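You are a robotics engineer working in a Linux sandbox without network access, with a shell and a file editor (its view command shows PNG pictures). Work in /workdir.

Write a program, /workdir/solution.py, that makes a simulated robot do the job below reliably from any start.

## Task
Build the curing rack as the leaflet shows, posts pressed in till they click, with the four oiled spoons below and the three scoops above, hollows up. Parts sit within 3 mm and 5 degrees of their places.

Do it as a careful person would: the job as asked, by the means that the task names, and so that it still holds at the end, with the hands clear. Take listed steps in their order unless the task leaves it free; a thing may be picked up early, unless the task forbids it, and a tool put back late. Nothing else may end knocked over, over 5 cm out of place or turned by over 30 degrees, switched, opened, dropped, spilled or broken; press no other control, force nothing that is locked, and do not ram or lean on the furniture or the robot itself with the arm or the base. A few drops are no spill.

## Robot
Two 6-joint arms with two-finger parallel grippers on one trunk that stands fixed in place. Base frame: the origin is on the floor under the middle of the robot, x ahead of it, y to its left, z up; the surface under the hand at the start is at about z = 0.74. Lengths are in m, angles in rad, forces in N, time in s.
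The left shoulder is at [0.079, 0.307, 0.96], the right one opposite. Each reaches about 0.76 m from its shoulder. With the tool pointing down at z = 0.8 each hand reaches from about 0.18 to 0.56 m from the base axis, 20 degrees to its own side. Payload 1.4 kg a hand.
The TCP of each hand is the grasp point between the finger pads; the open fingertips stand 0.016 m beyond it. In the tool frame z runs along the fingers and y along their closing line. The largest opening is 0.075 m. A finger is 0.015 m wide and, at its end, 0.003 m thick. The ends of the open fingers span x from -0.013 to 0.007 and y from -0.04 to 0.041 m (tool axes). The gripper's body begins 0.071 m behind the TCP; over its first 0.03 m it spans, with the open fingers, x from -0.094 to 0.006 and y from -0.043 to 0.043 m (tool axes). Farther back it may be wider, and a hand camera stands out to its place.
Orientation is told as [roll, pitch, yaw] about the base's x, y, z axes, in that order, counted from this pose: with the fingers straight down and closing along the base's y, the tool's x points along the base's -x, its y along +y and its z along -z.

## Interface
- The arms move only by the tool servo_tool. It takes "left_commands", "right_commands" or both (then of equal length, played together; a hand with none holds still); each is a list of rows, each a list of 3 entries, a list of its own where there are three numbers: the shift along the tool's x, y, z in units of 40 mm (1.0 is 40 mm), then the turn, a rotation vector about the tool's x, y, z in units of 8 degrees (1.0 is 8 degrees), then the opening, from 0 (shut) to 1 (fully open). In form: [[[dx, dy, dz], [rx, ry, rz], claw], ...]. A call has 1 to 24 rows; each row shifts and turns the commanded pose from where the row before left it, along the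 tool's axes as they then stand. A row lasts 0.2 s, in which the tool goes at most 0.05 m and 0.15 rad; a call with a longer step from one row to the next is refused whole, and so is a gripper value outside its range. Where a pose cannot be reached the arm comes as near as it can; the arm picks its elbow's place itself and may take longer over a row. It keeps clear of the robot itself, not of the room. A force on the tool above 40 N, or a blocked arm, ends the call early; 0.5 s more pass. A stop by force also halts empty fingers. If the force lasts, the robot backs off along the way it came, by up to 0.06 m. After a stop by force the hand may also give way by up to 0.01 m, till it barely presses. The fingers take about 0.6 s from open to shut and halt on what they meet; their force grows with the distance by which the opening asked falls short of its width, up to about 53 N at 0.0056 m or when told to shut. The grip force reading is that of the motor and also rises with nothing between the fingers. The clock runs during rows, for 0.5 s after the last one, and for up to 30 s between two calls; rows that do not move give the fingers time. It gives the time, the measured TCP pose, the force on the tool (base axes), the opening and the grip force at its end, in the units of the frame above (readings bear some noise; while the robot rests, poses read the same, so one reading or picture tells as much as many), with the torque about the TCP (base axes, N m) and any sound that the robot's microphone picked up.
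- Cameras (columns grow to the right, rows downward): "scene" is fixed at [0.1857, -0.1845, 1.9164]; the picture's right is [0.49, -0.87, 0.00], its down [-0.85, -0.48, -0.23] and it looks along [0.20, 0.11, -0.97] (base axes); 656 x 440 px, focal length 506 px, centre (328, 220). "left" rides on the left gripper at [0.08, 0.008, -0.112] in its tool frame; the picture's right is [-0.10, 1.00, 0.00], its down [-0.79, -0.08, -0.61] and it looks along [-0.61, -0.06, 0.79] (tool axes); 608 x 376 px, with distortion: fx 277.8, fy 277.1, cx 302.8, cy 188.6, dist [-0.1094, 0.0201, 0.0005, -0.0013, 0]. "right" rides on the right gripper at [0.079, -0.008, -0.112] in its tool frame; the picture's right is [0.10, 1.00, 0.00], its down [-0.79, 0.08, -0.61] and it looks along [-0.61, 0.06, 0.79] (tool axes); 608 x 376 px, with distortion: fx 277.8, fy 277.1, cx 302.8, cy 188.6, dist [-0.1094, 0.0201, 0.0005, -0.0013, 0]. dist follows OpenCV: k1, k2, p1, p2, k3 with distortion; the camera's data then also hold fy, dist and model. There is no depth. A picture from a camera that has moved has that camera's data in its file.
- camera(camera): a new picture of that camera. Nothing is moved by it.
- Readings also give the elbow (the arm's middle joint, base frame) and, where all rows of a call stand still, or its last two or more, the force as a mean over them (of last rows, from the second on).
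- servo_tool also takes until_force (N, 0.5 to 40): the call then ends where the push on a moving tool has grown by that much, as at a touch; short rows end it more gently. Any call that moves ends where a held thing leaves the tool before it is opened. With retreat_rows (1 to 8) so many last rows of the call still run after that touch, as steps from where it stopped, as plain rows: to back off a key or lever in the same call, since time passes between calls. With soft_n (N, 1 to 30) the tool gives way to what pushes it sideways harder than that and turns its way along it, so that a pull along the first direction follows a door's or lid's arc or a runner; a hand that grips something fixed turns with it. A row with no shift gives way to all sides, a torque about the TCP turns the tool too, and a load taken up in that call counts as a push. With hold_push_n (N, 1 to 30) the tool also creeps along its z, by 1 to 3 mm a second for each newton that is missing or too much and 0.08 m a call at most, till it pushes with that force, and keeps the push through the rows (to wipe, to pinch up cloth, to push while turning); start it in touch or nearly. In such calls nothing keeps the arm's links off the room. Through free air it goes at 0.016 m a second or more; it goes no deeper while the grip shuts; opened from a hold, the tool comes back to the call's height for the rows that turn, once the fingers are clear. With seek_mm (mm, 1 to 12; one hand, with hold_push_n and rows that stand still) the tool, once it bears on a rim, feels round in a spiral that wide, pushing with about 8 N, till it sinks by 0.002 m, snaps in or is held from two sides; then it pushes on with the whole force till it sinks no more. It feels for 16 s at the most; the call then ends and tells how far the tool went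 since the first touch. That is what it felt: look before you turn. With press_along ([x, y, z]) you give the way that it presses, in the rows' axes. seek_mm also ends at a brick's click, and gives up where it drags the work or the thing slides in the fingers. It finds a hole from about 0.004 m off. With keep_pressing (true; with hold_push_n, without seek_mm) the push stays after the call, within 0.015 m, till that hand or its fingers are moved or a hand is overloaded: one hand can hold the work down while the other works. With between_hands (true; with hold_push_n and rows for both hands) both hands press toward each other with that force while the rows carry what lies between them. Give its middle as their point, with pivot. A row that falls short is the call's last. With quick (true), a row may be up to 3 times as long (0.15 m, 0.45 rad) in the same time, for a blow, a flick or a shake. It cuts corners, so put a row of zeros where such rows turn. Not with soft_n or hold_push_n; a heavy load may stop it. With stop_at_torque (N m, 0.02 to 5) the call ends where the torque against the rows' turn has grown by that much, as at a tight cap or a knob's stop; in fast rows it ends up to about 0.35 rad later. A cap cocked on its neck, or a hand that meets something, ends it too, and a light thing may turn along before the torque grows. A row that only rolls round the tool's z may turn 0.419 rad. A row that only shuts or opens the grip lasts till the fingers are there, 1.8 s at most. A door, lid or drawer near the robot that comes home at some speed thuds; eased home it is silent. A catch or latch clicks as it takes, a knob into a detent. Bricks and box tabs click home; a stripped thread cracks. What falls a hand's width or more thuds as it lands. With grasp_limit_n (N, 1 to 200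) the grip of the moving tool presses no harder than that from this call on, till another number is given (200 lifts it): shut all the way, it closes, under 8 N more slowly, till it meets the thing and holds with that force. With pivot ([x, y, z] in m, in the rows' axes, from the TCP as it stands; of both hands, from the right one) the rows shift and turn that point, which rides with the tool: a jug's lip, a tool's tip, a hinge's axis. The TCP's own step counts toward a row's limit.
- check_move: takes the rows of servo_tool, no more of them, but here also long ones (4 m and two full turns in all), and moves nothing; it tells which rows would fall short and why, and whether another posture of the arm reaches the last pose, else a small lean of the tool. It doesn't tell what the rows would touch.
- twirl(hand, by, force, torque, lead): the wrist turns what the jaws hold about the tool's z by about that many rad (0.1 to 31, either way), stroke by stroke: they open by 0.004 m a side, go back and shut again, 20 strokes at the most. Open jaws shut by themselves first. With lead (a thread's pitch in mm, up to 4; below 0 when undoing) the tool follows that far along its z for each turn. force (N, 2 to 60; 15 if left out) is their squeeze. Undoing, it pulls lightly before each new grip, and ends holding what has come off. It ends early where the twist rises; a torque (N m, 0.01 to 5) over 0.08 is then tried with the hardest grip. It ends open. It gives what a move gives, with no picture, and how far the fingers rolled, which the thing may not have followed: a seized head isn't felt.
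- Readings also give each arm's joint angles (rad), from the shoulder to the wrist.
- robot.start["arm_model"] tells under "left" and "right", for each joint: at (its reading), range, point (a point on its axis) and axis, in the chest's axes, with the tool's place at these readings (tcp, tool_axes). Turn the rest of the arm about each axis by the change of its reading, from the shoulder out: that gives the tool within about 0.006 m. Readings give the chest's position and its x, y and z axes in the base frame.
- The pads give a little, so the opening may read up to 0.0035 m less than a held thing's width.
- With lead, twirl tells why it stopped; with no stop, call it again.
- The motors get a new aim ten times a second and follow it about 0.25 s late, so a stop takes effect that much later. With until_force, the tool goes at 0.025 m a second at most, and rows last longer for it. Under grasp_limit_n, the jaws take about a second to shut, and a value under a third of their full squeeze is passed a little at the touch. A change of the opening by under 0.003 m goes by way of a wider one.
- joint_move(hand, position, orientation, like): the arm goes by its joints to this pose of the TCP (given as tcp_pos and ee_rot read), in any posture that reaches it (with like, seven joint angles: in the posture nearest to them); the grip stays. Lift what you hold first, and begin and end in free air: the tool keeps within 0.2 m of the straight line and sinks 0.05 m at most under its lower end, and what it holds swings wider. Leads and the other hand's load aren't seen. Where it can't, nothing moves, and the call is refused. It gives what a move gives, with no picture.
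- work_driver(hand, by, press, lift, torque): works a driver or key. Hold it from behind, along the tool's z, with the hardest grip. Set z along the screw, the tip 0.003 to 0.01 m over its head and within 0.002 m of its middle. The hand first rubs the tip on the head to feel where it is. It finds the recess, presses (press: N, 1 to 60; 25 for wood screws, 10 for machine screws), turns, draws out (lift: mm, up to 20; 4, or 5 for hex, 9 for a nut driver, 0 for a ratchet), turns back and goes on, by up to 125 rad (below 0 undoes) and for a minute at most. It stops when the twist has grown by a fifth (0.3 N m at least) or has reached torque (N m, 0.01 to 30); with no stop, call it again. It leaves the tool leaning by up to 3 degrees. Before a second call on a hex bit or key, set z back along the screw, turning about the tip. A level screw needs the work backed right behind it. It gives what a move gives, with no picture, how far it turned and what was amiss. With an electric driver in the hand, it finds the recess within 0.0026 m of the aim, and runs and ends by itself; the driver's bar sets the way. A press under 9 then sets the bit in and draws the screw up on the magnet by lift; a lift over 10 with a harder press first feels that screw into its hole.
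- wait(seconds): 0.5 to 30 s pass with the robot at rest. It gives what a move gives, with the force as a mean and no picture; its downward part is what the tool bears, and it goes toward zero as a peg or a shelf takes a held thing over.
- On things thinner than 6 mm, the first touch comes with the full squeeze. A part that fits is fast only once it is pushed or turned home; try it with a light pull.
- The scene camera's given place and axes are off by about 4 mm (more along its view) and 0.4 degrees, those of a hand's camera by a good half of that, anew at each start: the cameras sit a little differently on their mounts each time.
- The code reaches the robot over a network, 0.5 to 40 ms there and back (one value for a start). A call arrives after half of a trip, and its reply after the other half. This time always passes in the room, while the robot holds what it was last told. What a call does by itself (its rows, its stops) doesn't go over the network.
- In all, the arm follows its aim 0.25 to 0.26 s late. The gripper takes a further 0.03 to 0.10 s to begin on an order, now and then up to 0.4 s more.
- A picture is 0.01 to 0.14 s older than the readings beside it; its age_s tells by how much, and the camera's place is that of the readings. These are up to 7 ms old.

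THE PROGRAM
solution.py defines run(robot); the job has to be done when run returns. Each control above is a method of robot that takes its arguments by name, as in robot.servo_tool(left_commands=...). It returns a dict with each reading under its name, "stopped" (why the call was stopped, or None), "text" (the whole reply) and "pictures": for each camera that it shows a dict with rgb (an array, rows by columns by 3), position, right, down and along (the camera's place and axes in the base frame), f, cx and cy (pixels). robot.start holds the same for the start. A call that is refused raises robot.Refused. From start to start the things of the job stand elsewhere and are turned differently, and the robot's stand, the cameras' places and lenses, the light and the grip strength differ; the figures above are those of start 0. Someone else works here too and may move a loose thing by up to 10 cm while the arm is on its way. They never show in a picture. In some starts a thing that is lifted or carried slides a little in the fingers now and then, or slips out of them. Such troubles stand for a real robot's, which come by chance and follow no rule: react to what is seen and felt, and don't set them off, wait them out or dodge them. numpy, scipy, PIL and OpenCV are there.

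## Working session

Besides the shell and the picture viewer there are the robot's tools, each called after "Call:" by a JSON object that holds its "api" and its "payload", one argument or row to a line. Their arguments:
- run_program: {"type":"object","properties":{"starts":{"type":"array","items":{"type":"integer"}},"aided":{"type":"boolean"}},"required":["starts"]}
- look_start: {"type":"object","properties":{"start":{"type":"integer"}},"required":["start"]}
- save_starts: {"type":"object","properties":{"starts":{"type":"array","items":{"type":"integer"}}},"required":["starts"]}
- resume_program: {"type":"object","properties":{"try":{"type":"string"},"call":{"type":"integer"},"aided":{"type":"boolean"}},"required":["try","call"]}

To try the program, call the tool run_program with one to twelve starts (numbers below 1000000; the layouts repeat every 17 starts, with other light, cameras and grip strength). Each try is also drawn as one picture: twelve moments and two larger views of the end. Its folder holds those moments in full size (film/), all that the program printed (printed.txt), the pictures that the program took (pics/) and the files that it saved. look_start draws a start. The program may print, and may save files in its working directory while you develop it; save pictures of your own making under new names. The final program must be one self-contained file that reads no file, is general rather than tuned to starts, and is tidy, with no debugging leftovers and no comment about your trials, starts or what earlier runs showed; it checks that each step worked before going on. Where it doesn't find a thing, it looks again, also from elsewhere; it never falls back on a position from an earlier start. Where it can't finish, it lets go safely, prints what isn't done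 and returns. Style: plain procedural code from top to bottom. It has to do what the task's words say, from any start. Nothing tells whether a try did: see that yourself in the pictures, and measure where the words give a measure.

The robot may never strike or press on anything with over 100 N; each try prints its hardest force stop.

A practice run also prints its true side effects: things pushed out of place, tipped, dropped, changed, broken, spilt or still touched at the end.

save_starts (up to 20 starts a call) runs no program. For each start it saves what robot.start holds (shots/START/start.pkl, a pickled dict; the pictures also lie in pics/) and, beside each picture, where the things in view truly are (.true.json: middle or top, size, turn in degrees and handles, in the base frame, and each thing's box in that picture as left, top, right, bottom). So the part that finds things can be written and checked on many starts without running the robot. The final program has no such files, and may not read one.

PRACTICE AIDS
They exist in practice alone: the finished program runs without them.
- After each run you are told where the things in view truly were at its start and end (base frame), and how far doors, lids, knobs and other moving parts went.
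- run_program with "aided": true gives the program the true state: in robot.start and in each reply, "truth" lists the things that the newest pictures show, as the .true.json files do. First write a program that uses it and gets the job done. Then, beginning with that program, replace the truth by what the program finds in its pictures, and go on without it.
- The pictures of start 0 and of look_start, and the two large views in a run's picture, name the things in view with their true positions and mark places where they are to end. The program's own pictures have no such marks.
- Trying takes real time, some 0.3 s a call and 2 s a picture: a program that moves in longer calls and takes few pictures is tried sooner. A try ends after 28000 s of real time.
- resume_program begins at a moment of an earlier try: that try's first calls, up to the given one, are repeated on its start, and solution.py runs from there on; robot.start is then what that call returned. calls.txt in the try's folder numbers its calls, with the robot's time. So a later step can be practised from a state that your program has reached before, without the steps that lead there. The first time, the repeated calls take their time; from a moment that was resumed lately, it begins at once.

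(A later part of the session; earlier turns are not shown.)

```bash
cd /workdir && wc -l src/* && cat src/10_head* src/20_shapes*
```

```text
  155 src/10_head.py
  136 src/20_shapes.py
  179 src/30_estimate.py
  279 src/40_fit.py
  397 src/50_find.py
  305 src/55_plan.py
  193 src/60_move.py
   74 src/70_watch.py
  132 src/80_handle.py
   62 src/90_run.py
 1912 total
"""Builds the curing rack: posts, spoon combs, spoons, spacers, scoop combs, scoops.

Lengths are in mm and the table top is z = 0. The outlines of the known parts are fitted to
the pictures of the hand cameras. One Gaussian estimate holds the poses of all things together
with the errors of both arms, so every picture also calibrates the arm that took it. Each part
is carried to its place with a grasp that is planned against this estimate; where no single
grasp will do, the part is put down on the way and gripped anew, also by the other hand.
"""
import cv2
import numpy as np
from scipy.linalg import block_diag
from scipy.ndimage import distance_transform_edt
from scipy.optimize import linear_sum_assignment
from scipy.spatial import ConvexHull
from scipy.spatial.transform import Rotation

DEG = np.pi / 180
TABLE_HEIGHT = 740.0
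SIDE = {"left": 1, "right": -1}
OTHER = {"left": "right", "right": "left"}


# ---------------------------------------------------------------- poses

def turn(axis, angle):
    """Poses (one for each angle) turned about the x, y or z axis."""
    angle = np.asarray(angle, float)
    result = np.tile(np.eye(4), angle.shape + (1, 1))
    i, j = (axis + 1) % 3, (axis + 2) % 3
    result[..., i, i] = result[..., j, j] = np.cos(angle)
    result[..., j, i] = np.sin(angle)
    result[..., i, j] = -np.sin(angle)
    return result


def shift(x=0.0, y=0.0, z=0.0):
    offset = np.stack(np.broadcast_arrays(x, y, z), -1)
    result = np.tile(np.eye(4), offset.shape[:-1] + (1, 1))
    result[..., :3, 3] = offset
    return result


def inverse(pose):
    result = pose.copy()
    result[..., :3, :3] = np.swapaxes(pose[..., :3, :3], -1, -2)
    result[..., :3, 3:] = -result[..., :3, :3] @ pose[..., :3, 3:]
    return result


def apply(pose, points):
    return points @ np.swapaxes(pose[..., :3, :3], -1, -2) + pose[..., None, :3, 3]


def motion(twist):
    """The pose for a shift and a rotation vector."""
    result = shift(*twist[:3])
    result[:3, :3] = cv2.Rodrigues(np.array(twist[3:], float))[0]
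    return result


def twist_of(pose):
    return np.r_[pose[:3, 3], Rotation.from_matrix(pose[:3, :3]).as_rotvec()]


def adjoint(pose):
    """Expresses small motions of the frame at pose in the frame that pose is given in."""
    result = np.zeros((6, 6))
    result[:3, :3] = result[3:, 3:] = pose[:3, :3]
    x, y, z = pose[:3, 3]
    result[:3, 3:] = np.array([[0, -z, y], [z, 0, -x], [-y, x, 0]]) @ pose[:3, :3]
    return result


def length(vectors):
    return np.sqrt(np.einsum("...i,...i", vectors, vectors))


def unit(vectors):
    return vectors / (length(vectors)[..., None] + 1e-12)


def grid(*axes):
    """All combinations of the values, as one array for each axis."""
    return [a.ravel() for a in np.meshgrid(*axes, indexing="ij")]


def aim(x, y, z, yaw=0.0, tilt=0.0):
    """A tool pose: fingers down, leant forward by tilt and then turned by yaw (degrees)."""
    return shift(x, y, z) @ turn(2, yaw * DEG) @ turn(1, np.pi - tilt * DEG)


# ---------------------------------------------------------------- the arms

JOINT_AXES = (2, 1, 1, 1, 0, 2)
LINKS = shift(*np.array([[20, 0, 0], [0, 0, 264], [-60, 0, 245], [0, 0, 74], [0, 0, 0],
                         [44, 0, 166.3]]).T)
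JOINT_LOW = np.array([-2.583, -1.535, 0.45, -1.535, -1.535, -2.059])
JOINT_HIGH = np.array([2.583, 2.059, 3.054, 1.535, 1.535, 2.059])
LINK_WEIGHTS = 9.81 * np.array([0.15, 1.47, 0.98, 0.46, 0.35, 0.75])
LINK_CENTRES = np.array([[0, 0, 0], [0, 0, 130], [-50, 0, 120], [0, 0, 50], [0, 0, 20], [0, 0, 60]])
SAG = np.array([0, 0.04, 0.04, 0.33, 0.5, 0]) * DEG
BACKLASH = np.array([0, 0.04, 0, 0.1, 0.07, 0]) * DEG


def joint_frames(base, angles):
    """The frames of the six joints and then of the tool."""
    frames = []
    for i, axis in enumerate(JOINT_AXES):
        frames.append(base @ turn(axis, angles[..., i]))
        base = frames[-1] @ LINKS[i]
    return frames + [base]


def joint_angles(base, tool):
    """The joint angles for tool poses, and how far (rad) they keep inside their ranges."""
    wrist = inverse(base) @ tool @ inverse(LINKS[5])
    swing = np.arctan2(wrist[..., 1, 3], wrist[..., 0, 3])
    wrist = turn(2, -swing) @ wrist
    lean = -np.arcsin(np.clip(wrist[..., 1, 2], -1, 1))
    pitch = np.arctan2(wrist[..., 0, 2], wrist[..., 2, 2]) % (2 * np.pi)
    rest = turn(0, -lean) @ turn(1, -pitch) @ wrist
    roll = np.arctan2(rest[..., 1, 0], rest[..., 0, 0])
    out = wrist[..., 0, 3] - 20 - 74 * np.sin(pitch)
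    up = wrist[..., 2, 3] - 74 * np.cos(pitch)
    upper, fore, crook = 264, np.hypot(60, 245), np.arctan2(60, 245)
    cosine = (out ** 2 + up ** 2 - upper ** 2 - fore ** 2) / (2 * upper * fore)
    bend = np.arccos(np.clip(cosine, -1, 1))
    lift = np.arctan2(out, up) - np.arctan2(fore * np.sin(bend), upper + fore * np.cos(bend))
    angles = np.stack([swing, lift, bend + crook, pitch - lift - bend - crook, lean, roll], -1)
    slack = np.minimum(angles - JOINT_LOW, JOINT_HIGH - angles).min(-1)
    return angles, slack - np.maximum(cosine - 1, 0)


def joint_loads(angles):
    """The torques (N m) with which gravity turns the joints."""
    frames = joint_frames(np.eye(4), angles)
    centres = np.array([apply(f, c[None])[0] for f, c in zip(frames, LINK_CENTRES)])
    torques = np.zeros(6)
    for i, axis in enumerate(JOINT_AXES):
        x, y, _ = LINK_WEIGHTS[i:] @ (centres[i:] - frames[i][:3, 3])
        torques[i] = frames[i][:3, axis] @ [-y, x, 0]
    return torques / 1000


def droop(angles):
    """How far gravity bends each joint beyond its reading."""
    loads = joint_loads(angles)
    return SAG * loads + BACKLASH * np.tanh(loads / 0.05)


def levers(frames, point):
    """How each joint moves a point that rides on the tool."""
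    return np.array([np.cross(f[:3, axis], point - f[:3, 3]) for f, axis in zip(frames, JOINT_AXES)])


# ---------------------------------------------------------------- shapes

TABLE, OAK, BEECH, DOWEL, PALE, HOLLOW, DARK, HOLE, BLACK, PAPER, STEEL, UNSEEN = range(12)


def block(low, high):
    return np.stack(grid(*zip(low, high)), -1).astype(float)


def oval(x, y, z, a, b, count=20):
    angle = np.arange(count) * 2 * np.pi / count
    return np.stack([x + a * np.cos(angle), y + b * np.sin(angle), np.full(count, z)], -1)


def lathe(profile):
    return np.vstack([oval(0, 0, z, r, r, 16) for z, r in profile])


def solid(material, parts, holes=(), lining=HOLE, smooth=False, boxes=None, seams=()):
    """A shape made of convex parts; holes are (x, y, z, a, b) ovals on its level faces."""
    planes, starts, edges = [], [], []
    for corners in parts:
        hull = ConvexHull(corners)
        starts.append(sum(map(len, planes)))
        planes.append(np.unique(hull.equations.round(5), axis=0))
        face, k = np.nonzero(hull.neighbors > np.arange(len(hull.neighbors))[:, None])
        a = corners[hull.simplices[face, (k + 1) % 3]]
        b = corners[hull.simplices[face, (k + 2) % 3]]
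        n, m = hull.equations[face, :3], hull.equations[hull.neighbors[face, k], :3]
        seam = np.isin(a[:, 0], seams) & (a[:, 0] == b[:, 0])
        bend = (n * m).sum(1)
        edges.append(np.c_[a, b, n, m, bend < 0.8][(bend < 0.99999) & ~seam])
    middle = np.vstack(parts)[:, 2].mean()
    for hole in holes:
        rim = oval(*hole, 32)
        normal = np.tile([0, 0, np.sign(hole[2] - middle)], (len(rim), 1))
        edges.append(np.c_[rim, np.roll(rim, 1, 0), normal, normal, np.ones(len(rim))])
    edges = np.vstack(edges)
    along = edges[:, 3:6] - edges[:, :3]
    count = np.ceil(length(along) / 2).astype(int)
    index = np.repeat(np.arange(len(edges)), count)
    share = np.concatenate([(np.arange(n) + 0.5) / n for n in count])
    corners = np.vstack(parts)
    boxes = np.array(boxes or [(p.min(0), p.max(0)) for p in parts], float)
    planes, starts = np.vstack(planes).astype(np.float32), np.array(starts)
    scatter = np.random.default_rng(0).uniform(corners.min(0), corners.max(0), (800, 3))
    inside = np.maximum.reduceat(scatter @ planes[:, :3].T + planes[:, 3], starts, 1).min(1) < -0.4
    return dict(material=material, lining=lining, smooth=smooth, holes=holes, corners=corners,
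                planes=planes, starts=starts, low=corners.min(0), high=corners.max(0),
                parts=parts, boxes=boxes, inside=scatter[inside][:100],
                points=edges[index, :3] + share[:, None] * along[index],
                tangents=unit(along)[index], spans=(length(along) / count)[index],
                normals=edges[index, 6:12].reshape(-1, 2, 3), sharp=edges[index, 12] > 0)


def board_shape():
    rim = np.vstack([oval(x, y, z, 8, 8, 16) for x in (-134, 134) for y in (-67, 67) for z in (0, 18)])
    return solid(OAK, [rim], [(u, v, 18, 5.4, 5.4) for u, v in POST_SPOTS])


def comb_shape(notches, top, bottom):
    feet = [-137.5] + [u + s * bottom for u in notches for s in (-1, 1)] + [137.5]
    crowns = [-137.5] + [u + s * top for u in notches for s in (-1, 1)] + [137.5]
    teeth = [np.array([(x, y, z) for z, ends in ((14, feet), (22, crowns))
                       for x in ends[i:i + 2] for y in (-11, 11)], float)
             for i in range(0, len(feet), 2)]
    holes = [(u, 0, z, 6.7, 6.7) for u in (-122, 122) for z in (0, 22)]
    return solid(BEECH, [block((-137.5, -11, 0), (137.5, 11, 14))] + teeth, holes,
                 boxes=[((-137.5, -11, 0), (137.5, 11, 22))])


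def carved_shape(sections, bowl, hollow, squareness):
    """Handle sections are (x, y, half width, bottom, top), bowl slices (x, y, z, a, b)."""
    circle = oval(0, 0, 0, 1, 1, 16)[:, :2].round(6)
    across, up = (np.sign(circle) * abs(circle) ** squareness).T
    rings = [np.c_[np.full(16, x), y + w * across, (high + low + (high - low) * up) / 2]
             for x, y, w, low, high in sections]
    parts = [np.vstack(rings[:4])] + [np.vstack(pair) for pair in zip(rings[3:], rings[4:])]
    parts.append(np.vstack([oval(*level, 24) for level in bowl]))
    return solid(PALE, parts, [hollow], HOLLOW, True, seams=[s[0] for s in sections[3:]])


def rest_shape(gauge):
    rails = [block((-135, y - 7, 0), (135, y + 7, 13.5)) for y in (-gauge / 2, gauge / 2)]
    ties = [block((x - 7, 7 - gauge / 2, 0), (x + 7, gauge / 2 - 7, 5)) for x in (-125, 125)]
    return solid(DARK, rails + ties)


def finger_shape(levels, side):
    """Levels are (z, front x, back x, inner y, outer y) in the tool's axes, for the shut hand."""
    slices = [block((front, inner, z), (back, outer, z)) * [1, side, 1]
              for z, front, back, inner, outer in levels]
    return solid(STEEL, [np.vstack(pair) for pair in zip(slices, slices[1:])])


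POST_SPOTS = [(-122, 39), (122, 39), (-122, -39), (122, -39)]
SPOON_SPOTS = (-75, -25, 25, 75)
SCOOP_SPOTS = (-66, 0, 66)
BOARD_TOP = 18
POST_LENGTH = 100
POST_SEAT = 5
POST_TRAVEL = 3
HOLDER_FLOOR = 5
FINGER = [(15.4, -4.2, 5.9, 0.1, 2.4), (11.3, -7.4, 6.9, 0, 3), (3.3, -14.8, 6.9, 0, 4.5),
          (-8.7, -25.1, 6.9, 0.45, 6.4), (-22.7, -35.3, 6.9, 1.1, 11.2), (-35.7, -46.1, 6.9, 1.7, 16.9),
          (-48.7, -76, 6.9, 3, 22.3), (-60, -92, 6.9, 3.5, 27)]
SPOON = ([(-86, 0.1, 3, 3.3, 9.1), (-84, 0.1, 6.4, 1.5, 10.4), (-78, -0.1, 8.9, 0.4, 10.2),
          (-50, -1.1, 7.7, 0.4, 10), (-15, -0.7, 6, 1, 9.4), (15, 0.5, 4.3, 1, 11.3),
          (24, 0.8, 7.2, 0.4, 11.9), (36, 1, 14.9, 1.5, 11.9)],
         [(57, 0, 0, 17, 9.9), (56.8, 0, 4, 22.8, 14.7), (57.1, 0.1, 8, 26.5, 18.6), (56.9, 0.3, 12, 28.8, 20.5)],
         (56.5, 0.45, 12, 24.7, 16.6), 0.56)
SCOOP = ([(-56.8, -0.2, 5.6, 2.3, 11.7), (-55, -0.4, 7.6, 0.4, 12.1), (-50, -0.6, 9.5, 0.1, 12),
          (-35, -0.8, 9.2, 0.1, 12.2), (-22, -0.7, 7.9, 0.1, 14.2), (-10, -0.4, 6.7, 0.1, 18.1),
          (-1, -0.2, 8.4, 0.1, 19.8), (10, 0.1, 17.2, 1, 19.9)],
         [(30, 0, 0, 14, 12.5), (29.6, 0, 6, 20.8, 17), (29.9, 0, 13, 24.8, 21.8), (29.9, 0.2, 20, 27.1, 24.7)],
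         (29.7, 0.1, 20, 22.7, 20.1), 0.46)
SHAPES = {
    "board": board_shape(),
    "post": solid(DOWEL, [lathe([(0, 3.7), (1.3, 5), (13, 5)]), lathe([(13, 6), (93, 6), (100, 3)])], smooth=True),
    "spacer": solid(DARK, [lathe([(0, 12), (26, 12)])], [(0, 0, z, 6.7, 6.7) for z in (0, 26)], BLACK, True),
    "spoon bowl comb": comb_shape(SPOON_SPOTS, 22.5, 12.5),
    "spoon handle comb": comb_shape(SPOON_SPOTS, 11.5, 8.5),
    "scoop bowl comb": comb_shape(SCOOP_SPOTS, 22.5, 12.5),
    "scoop handle comb": comb_shape(SCOOP_SPOTS, 13.7, 10.7),
    "spoon": carved_shape(*SPOON),
    "scoop": carved_shape(*SCOOP),
    "spoon rest": rest_shape(107),
    "scoop rest": rest_shape(71),
    "holder": solid(DARK, [block((-100, -20, 0), (100, 20, 18))]),
    "leaflet": solid(PAPER, [block((-210, 0, -1), (210, 300, 0))], boxes=[((-215, -5, -150), (215, 305, 2))]),
    "finger+": finger_shape(FINGER, 1),
    "finger-": finger_shape(FINGER, -1),
    "palm": solid(UNSEEN, [block((-95, -70, -100), (9, 70, -57))], boxes=[((-95, -50, -260), (105, 50, -57))]),
}
```

```bash
cd /workdir && cat src/30_estimate* src/40_fit*
```

```text
# ---------------------------------------------------------------- the estimate
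#
# A thing is a dict with its kind, its pose on its parent (None, the board, a tool, ...) and its
# slot in the covariance. A tool has 18 numbers there: errors of its joints' zeros, errors that
# depend on the posture, and the error of its base.

ZERO_SIGMA = np.full(6, 1.3 * DEG)
WOBBLE_SIGMA = np.array([0.07, 0.1, 0.1, 0.15, 0.15, 0.15]) * DEG
WOBBLE_RANGE = np.array([0.03, 0.5, 0.5, 0.5, 0.3, 0.3])
BASE_SIGMA = np.array([1.5, 1.5, 2.5, 0.6 * DEG, 0.6 * DEG, 0.01 * DEG])
MOUNT_SIGMA = np.array([2.5, 2.5, 2.5, 0.3 * DEG, 0.3 * DEG, 0.3 * DEG])
FLAT_SIGMA = np.array([6, 6, 0.15, 0.1 * DEG, 0.1 * DEG, 4 * DEG])


def new_slot(state, sigma):
    start = len(state["covariance"])
    state["covariance"] = np.pad(state["covariance"], (0, len(sigma)))
    slot = slice(start, start + len(sigma))
    state["covariance"][slot, slot] = np.diag(np.square(sigma))
    return slot


def add_thing(state, kind, pose, sigma, parent=None):
    thing = dict(kind=kind, pose=pose, parent=parent, slot=new_slot(state, sigma), failures=0)
    state["things"].append(thing)
    return thing


def remove_thing(state, thing):
    state["things"] = [t for t in state["things"] if t is not thing and t["parent"] is not thing]


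def is_among(thing, things):
    return any(thing is other for other in things)


def things_of(state, *kinds):
    return [t for t in state["things"] if t["kind"] in kinds]


def in_hand(thing):
    return "hand" in (thing["parent"] or {})


def world_pose(thing):
    return thing["pose"] if thing["parent"] is None else world_pose(thing["parent"]) @ thing["pose"]


def set_pose(state, thing, pose, parent, sigma, axes=None):
    """Forgets what was known of a thing. Sigma is along its own axes or those of the pose axes."""
    thing["pose"] = pose if parent is None else inverse(world_pose(parent)) @ pose
    thing["parent"] = parent
    spread = np.diag(sigma) if axes is None else adjoint(inverse(pose) @ axes) * sigma
    slot, covariance = thing["slot"], state["covariance"]
    covariance[slot, :] = covariance[:, slot] = 0
    covariance[slot, slot] = spread @ spread.T


def loosen(state, thing, sigma, axes=None):
    """Allows for a thing having moved by about sigma."""
    spread = np.diag(sigma) if axes is None else adjoint(inverse(world_pose(thing)) @ axes) * sigma
    state["covariance"][thing["slot"], thing["slot"]] += spread @ spread.T


def pose_tool(tool):
    """Sets a tool's true pose, and how it depends on the arm's errors, from the joint readings."""
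    base = true_base(tool)
    frames = joint_frames(base, true_angles(tool))
    tool["pose"] = frames[-1]
    back = inverse(frames[-1])
    joints = np.array([adjoint(back @ f)[:, 3 + axis] for f, axis in zip(frames, JOINT_AXES)]).T
    tool["jacobian"] = np.hstack([joints, joints, adjoint(back @ base)])


def true_base(tool):
    return tool["base"] @ motion(tool["errors"][12:])


def true_angles(tool):
    return tool["angles"] + tool["droop"] + tool["errors"][:6] + tool["errors"][6:12]


def readings_for(tool, angles):
    """The joint readings at which the arm truly stands in a posture."""
    return angles - droop(angles) - tool["errors"][:6] - tool["errors"][6:12]


def unsettle(state, tool, kept=np.zeros(6), size=1.0):
    """Lets what is known of the errors that depend on an arm's posture and load fade."""
    wobble = slice(tool["slot"].start + 6, tool["slot"].start + 12)
    covariance = state["covariance"]
    covariance[wobble, :] *= kept[:, None]
    covariance[:, wobble] *= kept
    covariance[wobble, wobble] += np.diag((size * WOBBLE_SIGMA) ** 2 * (1 - kept ** 2))
    tool["errors"][6:12] *= kept
    pose_tool(tool)


def set_posture(state, hand, angles, opening):
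    tool = state["tools"][hand]
    kept = np.exp(-length(angles - tool["angles"]) / WOBBLE_RANGE)
    tool.update(angles=angles, droop=droop(angles), opening=opening)
    for finger, side in zip(tool["fingers"], (1, -1)):
        finger["pose"] = shift(0, side * opening / 2, 0)
    unsettle(state, tool, kept)


def jacobian(state, thing, frame):
    """How the numbers of the estimate move a thing, as a motion in the axes of frame."""
    result = np.zeros((6, len(state["covariance"])))
    back = inverse(frame)
    while thing is not None:
        if thing["slot"] is not None:
            result[:, thing["slot"]] = adjoint(back @ world_pose(thing)) @ thing.get("jacobian", np.eye(6))
        thing = thing["parent"]
    return result


def fuse(state, rows, information, gradient):
    """Kalman update with a measurement of the motion rows @ numbers."""
    spread = state["covariance"] @ rows.T
    gain = spread @ np.linalg.inv(np.eye(6) + information @ rows @ spread)
    change = gain @ gradient
    covariance = state["covariance"] - gain @ information @ spread.T
    state["covariance"] = (covariance + covariance.T) / 2
    for tool in state["tools"].values():
        tool["errors"] += change[tool["slot"]]
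        pose_tool(tool)
    for thing in state["things"] + [tool["camera"] for tool in state["tools"].values()]:
        if thing["slot"] is not None:
            thing["pose"] = thing["pose"] @ motion(change[thing["slot"]])


def read_pose(reply, hand):
    pose = shift(*np.array(reply[hand + "_tcp_pos"]) * 1000 - [0, 0, TABLE_HEIGHT])
    pose[:3, :3] = Rotation.from_euler("xyz", reply[hand + "_ee_rot"]).as_matrix()
    return pose @ turn(1, np.pi)


def read_camera(picture):
    pose = shift(*np.array(picture["position"]) * 1000 - [0, 0, TABLE_HEIGHT])
    u, _, v = np.linalg.svd(np.array([picture["right"], picture["down"], picture["along"]]).T)
    pose[:3, :3] = u @ v
    return pose


def listen(state, reply):
    state["snaps"] += any(sound in str(reply.get("heard")) for sound in ("snap", "click"))


def take_readings(state, reply):
    state["reply"] = reply
    for hand, tool in state["tools"].items():
        angles, _ = joint_angles(tool["base"], read_pose(reply, hand))
        set_posture(state, hand, angles, 1000 * reply[hand + "_gripper_width"])


def new_state(robot):
    start = robot.start
    state = dict(robot=robot, covariance=np.zeros((0, 0)), things=[], lost=[], tools={}, snaps=0,
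                 random=np.random.default_rng(0))
    chest = np.array(start["chest position"]) * 1000 - [0, 0, TABLE_HEIGHT]
    for hand, side in SIDE.items():
        mount = inverse(read_pose(start, hand)) @ read_camera(start["pictures"][hand])
        tool = dict(hand=hand, parent=None, base=shift(*chest + [60, 300 * side, 0]), mount=mount,
                    slot=new_slot(state, np.r_[ZERO_SIGMA, WOBBLE_SIGMA, BASE_SIGMA]),
                    errors=np.zeros(18), angles=np.zeros(6), command=read_pose(start, hand),
                    lead=np.zeros(6), claw=1.0, held=None, tints=[])
        tool["camera"] = dict(parent=tool, pose=mount, slot=new_slot(state, MOUNT_SIGMA))
        parts = [dict(kind=kind, parent=tool, pose=np.eye(4), slot=None)
                 for kind in ("finger+", "finger-", "palm")]
        tool["fingers"] = parts[:2]
        state["things"] += parts
        state["tools"][hand] = tool
    state["board"] = add_thing(state, "board", shift(z=-100), np.zeros(6))
    take_readings(state, start)
    return state


# ---------------------------------------------------------------- fitting outlines to pictures
#
# Colours are (brightness, redness, blueness) as logarithms, relative to the table's colour.
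# For each material: the colour of a level face, that of an upright one, and their spread.

LOOKS = np.array([
    [(0.00, 0.00, 0.00), (0.00, 0.00, 0.00), (0.28, 0.05, 0.05)],
    [(0.24, 0.42, -0.29), (-0.55, 0.42, -0.34), (0.25, 0.07, 0.08)],
    [(0.45, 0.37, -0.14), (-0.45, 0.41, -0.22), (0.28, 0.07, 0.07)],
    [(0.50, 0.37, -0.15), (-0.05, 0.45, -0.25), (0.30, 0.08, 0.08)],
    [(0.61, 0.24, -0.08), (0.00, 0.30, -0.20), (0.28, 0.07, 0.10)],
    [(0.30, 0.31, -0.22), (0.10, 0.31, -0.22), (0.25, 0.06, 0.14)],
    [(-0.22, 0.31, -0.01), (-1.05, 0.32, -0.12), (0.33, 0.10, 0.07)],
    [(-0.70, 0.49, -0.35), (-0.70, 0.49, -0.35), (0.45, 0.15, 0.18)],
    [(-1.40, 0.43, -0.11), (-1.40, 0.43, -0.11), (0.55, 0.14, 0.10)],
    [(0.70, 0.17, 0.07), (0.60, 0.17, 0.07), (0.30, 0.07, 0.08)],
    [(-0.55, 0.18, 0.06), (-0.75, 0.19, 0.05), (0.30, 0.06, 0.06)],
    [(-0.55, 0.18, 0.06), (-0.75, 0.19, 0.05), (0.30, 0.06, 0.06)]])
TABLE_TINT = np.array([0.8, -0.18, -0.09])
VIEW_SIGMA = np.array([0.15, 0.15, 0.15, 0.08 * DEG, 0.08 * DEG, 0.08 * DEG])
SWELL_SIGMA = 0.5


def log_colour(rgb):
    logs = np.log(np.maximum(rgb, 0) + np.float32(5))
    return np.stack([logs.mean(-1), logs[..., 0] - logs[..., 1], logs[..., 2] - logs[..., 1]], -1)


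def plain_colour(colour):
    green = colour[..., 0] - (colour[..., 1] + colour[..., 2]) / 3
    return np.exp(np.stack([green + colour[..., 1], green, green + colour[..., 2]], -1)) - 5


def project(view, points):
    """Pixels of points in the camera's axes; those outside the lens's field land far off."""
    depth = np.maximum(points[..., 2], 1)
    x, y = points[..., 0] / depth, points[..., 1] / depth
    k1, k2, p1, p2, k3 = view["dist"]
    r = np.minimum(x * x + y * y, 3)
    scale = 1 + r * (k1 + r * (k2 + r * k3))
    u = x * scale + 2 * p1 * x * y + p2 * (r + 2 * x * x)
    v = y * scale + p1 * (r + 2 * y * y) + 2 * p2 * x * y
    pixels = np.stack([view["f"] * u + view["cx"], view["fy"] * v + view["cy"]], -1)
    return np.where(((r < 3) & (depth > 1))[..., None], pixels, -1000).astype(np.float32)


def in_picture(view, pixels, border):
    return ((pixels > border) & (pixels < view["size"] - 1 - border)).all(-1)


def sample(image, pixels):
    return cv2.remap(image, pixels[..., 0], pixels[..., 1], cv2.INTER_LINEAR, borderMode=cv2.BORDER_REPLICATE)


def new_view(state, hand, picture):
    """Prepares a picture: the arm's posture in it and the colour of the table in its light."""
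    tool = state["tools"][hand]
    rgb = cv2.GaussianBlur(picture["rgb"].astype(np.float32), (0, 0), 0.6)
    angles, _ = joint_angles(tool["base"], read_camera(picture) @ inverse(tool["mount"]))
    view = {key: picture[key] for key in ("f", "fy", "cx", "cy", "dist")}
    view.update(hand=hand, rgb=rgb, size=np.array(rgb.shape[1::-1]), mount=tool["mount"], angles=angles,
                opening=tool["opening"])
    colours = log_colour(rgb[2::4, 2::4]).reshape(-1, 3)
    if tool["tints"]:
        table = np.median(tool["tints"], 0)
    else:
        table = np.median(log_colour(rgb[320:360, 220:390]).reshape(-1, 3), 0) + TABLE_TINT
    for width in (0.08, 0.06, 0.05, 0.04):
        near = length((colours - table) / [0.7, width, width]) < 1
        if near.mean() > 0.04:
            table = np.median(colours[near], 0)
    if near.mean() > 0.1:
        tool["tints"].append(table)
    view["table"] = table
    return view


def recall(state, view):
    """Puts the estimate's arm where it stood for a view."""
    set_posture(state, view["hand"], view["angles"], view["opening"])
    return state["tools"][view["hand"]]["camera"]


def stage(state, view):
    """The things that may show in a view, with their poses."""
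    other = state["tools"][OTHER[view["hand"]]]
    return [(thing, world_pose(thing)) for thing in state["things"] if thing["parent"] is not other]


def cast(scene, eye, rays):
    """What the rays meet first: distance, index in the scene (-1: table), material and normal."""
    distance = eye[2] / np.maximum(-rays[:, 2], 1e-3)
    owner = np.full(len(rays), -1)
    material = np.full(len(rays), TABLE)
    normal = np.tile([0.0, 0.0, 1.0], (len(rays), 1))
    for index, (thing, pose) in enumerate(scene):
        shape = SHAPES[thing["kind"]]
        origin = (eye - pose[:3, 3]) @ pose[:3, :3]
        local = rays @ pose[:3, :3] + 1e-9
        a, b = (shape["low"] - origin) / local, (shape["high"] - origin) / local
        near = np.flatnonzero(np.maximum(np.minimum(a, b).max(1), 0) < np.minimum(np.maximum(a, b).min(1), distance))
        if not len(near):
            continue
        planes = shape["planes"]
        slope = local[near].astype(np.float32) @ planes[:, :3].T + np.float32(1e-9)
        crossing = -(planes[:, :3] @ origin + planes[:, 3]).astype(np.float32) / slope
        entries = np.where(slope < 0, crossing, np.float32(0))
        enter = np.maximum.reduceat(entries, shape["starts"], 1)
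        leave = np.minimum.reduceat(np.where(slope > 0, crossing, np.float32(1e9)), shape["starts"], 1)
        first = np.where((enter < leave) & (enter > 0), enter, np.float32(1e9)).min(1)
        hit = first < distance[near]
        near, first = near[hit], first[hit]
        facing = planes[(entries[hit] == first[:, None]).argmax(1), :3]
        distance[near], owner[near], material[near] = first, index, shape["material"]
        normal[near] = facing @ pose[:3, :3].T
        spot = origin + local[near] * first[:, None]
        for x, y, z, a, b in shape["holes"]:
            material[near[length((spot - [x, y, z]) / [a, b, 0.3]) < 1]] = shape["lining"]
    return distance, owner, material, normal


def render(scene, view, camera, rays):
    """Like cast, but with the colour to be expected in place of the normal. The hand casts a shadow."""
    distance, owner, material, normal = cast(scene, camera[:3, 3], rays)
    upright = (1 - np.clip(normal[:, 2], 0, 1)) ** 2.5
    colour = LOOKS[material, 0] + (LOOKS[material, 1] - LOOKS[material, 0]) * upright[:, None]
    x, y, z = apply(view["mount"] @ inverse(camera), camera[:3, 3] + rays * distance[:, None]).T
    under = np.clip([(25 - x) / 15, (x + 110) / 30, (60 - abs(y)) / 30, (70 - z) / 50], 0, 1).prod(0)
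    colour[:, 0] -= (material < STEEL) * under * (0.65 * (1 - upright) + 0.9 * upright * np.clip(-z / 12, 0, 1))
    return distance, owner, material, colour


def outline(scene, index, view, camera, most):
    """Points on the edges of a thing that should show in a view, with the colours beside them."""
    thing, pose = scene[index]
    shape = SHAPES[thing["kind"]]
    to_camera = inverse(camera) @ pose
    eye = inverse(to_camera)[:3, 3]
    front = ((eye - shape["points"])[:, None] * shape["normals"]).sum(-1) > 0
    chosen = np.flatnonzero((front[:, 0] != front[:, 1]) | front[:, 0] & shape["sharp"])
    points, tangents = shape["points"][chosen], shape["tangents"][chosen]
    pixels = project(view, apply(to_camera, points))
    along = project(view, apply(to_camera, points + 0.2 * tangents)) - pixels
    spans = length(along) / 0.2 * shape["spans"][chosen] * in_picture(view, pixels, 3)
    step = max(3, spans.sum() / most)
    picks = np.searchsorted(np.cumsum(spans), np.arange(step / 2, spans.sum(), step))
    if len(picks) < 6:
        return None
    points, pixels, along = points[picks], pixels[picks], unit(along[picks])
    across = unit(np.cross(points - eye, tangents[picks]))
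    sideways = along[:, ::-1] * [1, -1]
    scale = ((project(view, apply(to_camera, points + 0.2 * across)) - pixels) * sideways).sum(1) / 0.2
    sideways, scale = sideways * np.sign(scale)[:, None], np.maximum(abs(scale), 0.05)
    beside = points + np.array([-2.2, -0.3, 0.3, 2.2])[:, None, None] * across / scale[:, None]
    hits = render(scene, view, camera, unit(beside - eye).reshape(-1, 3) @ pose[:3, :3].T)
    distance, owner, material, colour = [h.reshape((4, -1) + h.shape[1:]) for h in hits]
    before = distance < length(points - eye) - 1.5
    good = ~(before[1] & before[2]) & ~(before & (owner != index)).any(0) & (material != UNSEEN).all(0)
    good &= (length(colour[1] - colour[2]) > 0.1) & (length(colour[0] - colour[3]) > 0.15)
    for outer, inner in ((0, 1), (3, 2)):
        rounded = shape["smooth"] & (owner[outer] == index) & (owner[inner] == index)
        good &= rounded | (length(colour[outer] - colour[inner]) < 0.3)
    if good.sum() < 6:
        return None
    return dict(pixels=pixels[good], along=along[good], sideways=sideways[good], step=step,
                rows=(scale[:, None] * np.c_[across, np.cross(points, across)])[good],
                outward=((owner[0] == index) * 1.0 - (owner[3] == index))[good],
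                colours=colour[::3, good], materials=material[::3, good], points=points[good])


def edge_peaks(view, edges, reach):
    """For each outline point the likeliest edges within reach pixels: offsets and weights.

    Shadows darken both sides of an edge, so a change of hue counts for more than one of brightness.
    """
    offsets = np.arange(-int(reach) * 2 - 8, int(reach) * 2 + 9) / 2
    lines = edges["pixels"][:, None] + offsets[:, None] * edges["sideways"][:, None]
    profile = sum(sample(view["rgb"], (lines + k * edges["along"][:, None]).astype(np.float32))
                  for k in (-1.2, 0, 1.2)) / 3
    change, grey = profile[:, 2:] - profile[:, :-2], unit(profile[:, 1:-1] + 3)
    slope = np.sqrt((change ** 2).sum(-1) - 0.92 * (change * grey).sum(-1) ** 2 + 1e-3)
    left, middle, right = slope[:, 2:-4], slope[:, 3:-3], slope[:, 4:-2]
    seen = np.stack([profile[:, :-8], profile[:, 8:]])
    expected = np.minimum(plain_colour(edges["colours"] + view["table"]), 255)[:, :, None]
    light = (seen.sum(-1, keepdims=True) + 6) / (expected.sum(-1, keepdims=True) + 6)
    hues = (log_colour(seen) - log_colour(expected * light))[..., 1:] / LOOKS[edges["materials"], 2, None, 1:]
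    common, apart = np.log(light[0] * light[1])[..., 0] / 2, np.log(light[0] / light[1])[..., 0]
    misfit = ((hues[0] + hues[1]) ** 2 / 4 + (hues[0] - hues[1]) ** 2 / 2).sum(-1)
    misfit += (common / np.where(common < 0, 0.7, 0.35)) ** 2 + (apart / 0.42) ** 2
    strength = np.clip((middle - 0.8) / (0.6 + 0.012 * profile[:, 4:-4].mean(-1)), 0, 1)
    weight = ((middle > left) & (middle >= right)) * strength / (1 + (misfit / 10) ** 2)
    place = offsets[4:-4] + 0.25 * (right - left) / np.maximum(2 * middle - left - right, 1e-6)
    best = np.argsort(-weight, 1)[:, :4]
    weight = np.take_along_axis(weight, best, 1)
    return np.take_along_axis(place, best, 1) * (weight > 0), weight


def match(state, edges, places, weights, mean, covariance, tries):
    """The motion that lays the outline on the edges found, searched from several beginnings.

    A seventh number takes up how much fatter or thinner than life the thing shows.
    """
    rows, mean = np.c_[edges["rows"], edges["outward"]], np.r_[mean, 0]
    covariance = block_diag(covariance, SWELL_SIGMA ** 2)
    precision = np.linalg.inv(covariance)
    spread = np.sqrt(((rows @ covariance) * rows).sum(1).mean())
    guesses = state["random"].normal(size=(tries, 7)) @ np.linalg.cholesky(covariance).T * 1.3 + mean
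    guesses[0] = 0
    products = (rows[:, :, None] * rows[:, None]).reshape(-1, 49)
    worth = 1 / (1 + len(rows) / 40)
    for sigma in np.geomspace(max(1.2, spread * 0.5), 0.8, 10):
        errors = places - (guesses @ rows.T)[..., None]
        likely = weights * np.exp(-0.5 * (errors / sigma) ** 2)
        total = likely.sum(-1) + 0.1
        information = ((likely.sum(-1) / total) @ products).reshape(-1, 7, 7) * worth / sigma ** 2
        gradient = ((likely * places).sum(-1) / total) @ rows * worth / sigma ** 2
        guesses = np.linalg.solve(information + precision, (gradient + precision @ mean)[..., None])[..., 0]
    surprise = ((guesses - mean) @ precision * (guesses - mean)).sum(1)
    best = np.argmax(np.log(total).sum(1) / 4 - surprise / 2)
    information, gradient = information[best], gradient[best]
    share = information[:6, 6] / (information[6, 6] + precision[6, 6])
    return dict(twist=guesses[best, :6], surprise=surprise[best], support=likely[best].max(-1).mean(),
                information=information[:6, :6] - np.outer(share, information[6, :6]),
                gradient=gradient[:6] - share * gradient[6])


def measure(state, thing, view, most=160):
    """Fits a thing to a view. Nothing is changed yet; None where too little of it shows."""
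    camera = state["tools"][view["hand"]]["camera"]
    scene = stage(state, view)
    index = [t is thing for t, _ in scene].index(True)
    pose, eye = scene[index][1], world_pose(camera)
    rows = jacobian(state, thing, pose) - jacobian(state, camera, pose)
    noise = np.diag(VIEW_SIGMA ** 2)
    covariance = rows @ state["covariance"] @ rows.T + noise
    twist, fit = np.zeros(6), None
    for attempt in range(4):
        scene[index] = (thing, pose @ motion(twist))
        edges = outline(scene, index, view, eye, most)
        if edges is None:
            return None
        spread = np.sqrt(((edges["rows"] @ covariance) * edges["rows"]).sum(1).max())
        reach = np.clip(2.5 * spread + 2, 3, 30 if attempt == 0 else 5)
        places, weights = edge_peaks(view, edges, reach)
        fit = match(state, edges, places, weights, -twist, covariance,
                    24 if attempt == 0 and reach > 5 else 1)
        gradient = fit["gradient"] + fit["information"] @ twist
        twist = twist + fit["twist"]
        if abs(edges["rows"] @ fit["twist"]).max() < 1.5:
            break
    soften = np.linalg.inv(np.eye(6) + fit["information"] @ noise)
    fit.update(rows=rows, information=soften @ fit["information"], gradient=soften @ gradient,
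               twist=twist, shown=len(edges["rows"]) * edges["step"], edges=edges)
    return fit


def presence(state, thing, view):
    """Of 100 points in a thing, how many show like it in a view, and how many like the background."""
    camera = world_pose(state["tools"][view["hand"]]["camera"])
    points = apply(world_pose(thing), SHAPES[thing["kind"]]["inside"])
    pixels = project(view, apply(inverse(camera), points))
    shown = in_picture(view, pixels, 3)
    if not shown.any():
        return 0, 0
    rays = unit(points[shown] - camera[:3, 3])
    others = [entry for entry in stage(state, view) if entry[0] is not thing]
    front, behind = render([(thing, world_pose(thing))], view, camera, rays), render(others, view, camera, rays)
    seen = log_colour(sample(view["rgb"], pixels[None, shown])[0])
    own, other = [log_colour(np.minimum(plain_colour(hit[3] + view["table"]), 255)) for hit in (front, behind)]
    spread = [0.6, 0.08, 0.12]
    telling = (front[0] < behind[0]) & (length((own - other) / spread) > 2) & (behind[2] != UNSEEN)
    alike = length((seen - own) / spread) < length((seen - other) / spread)
    return (telling & alike).sum(), (telling & ~alike).sum()


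def accept(state, fit):
    fuse(state, fit["rows"], fit["information"], fit["gradient"])
```

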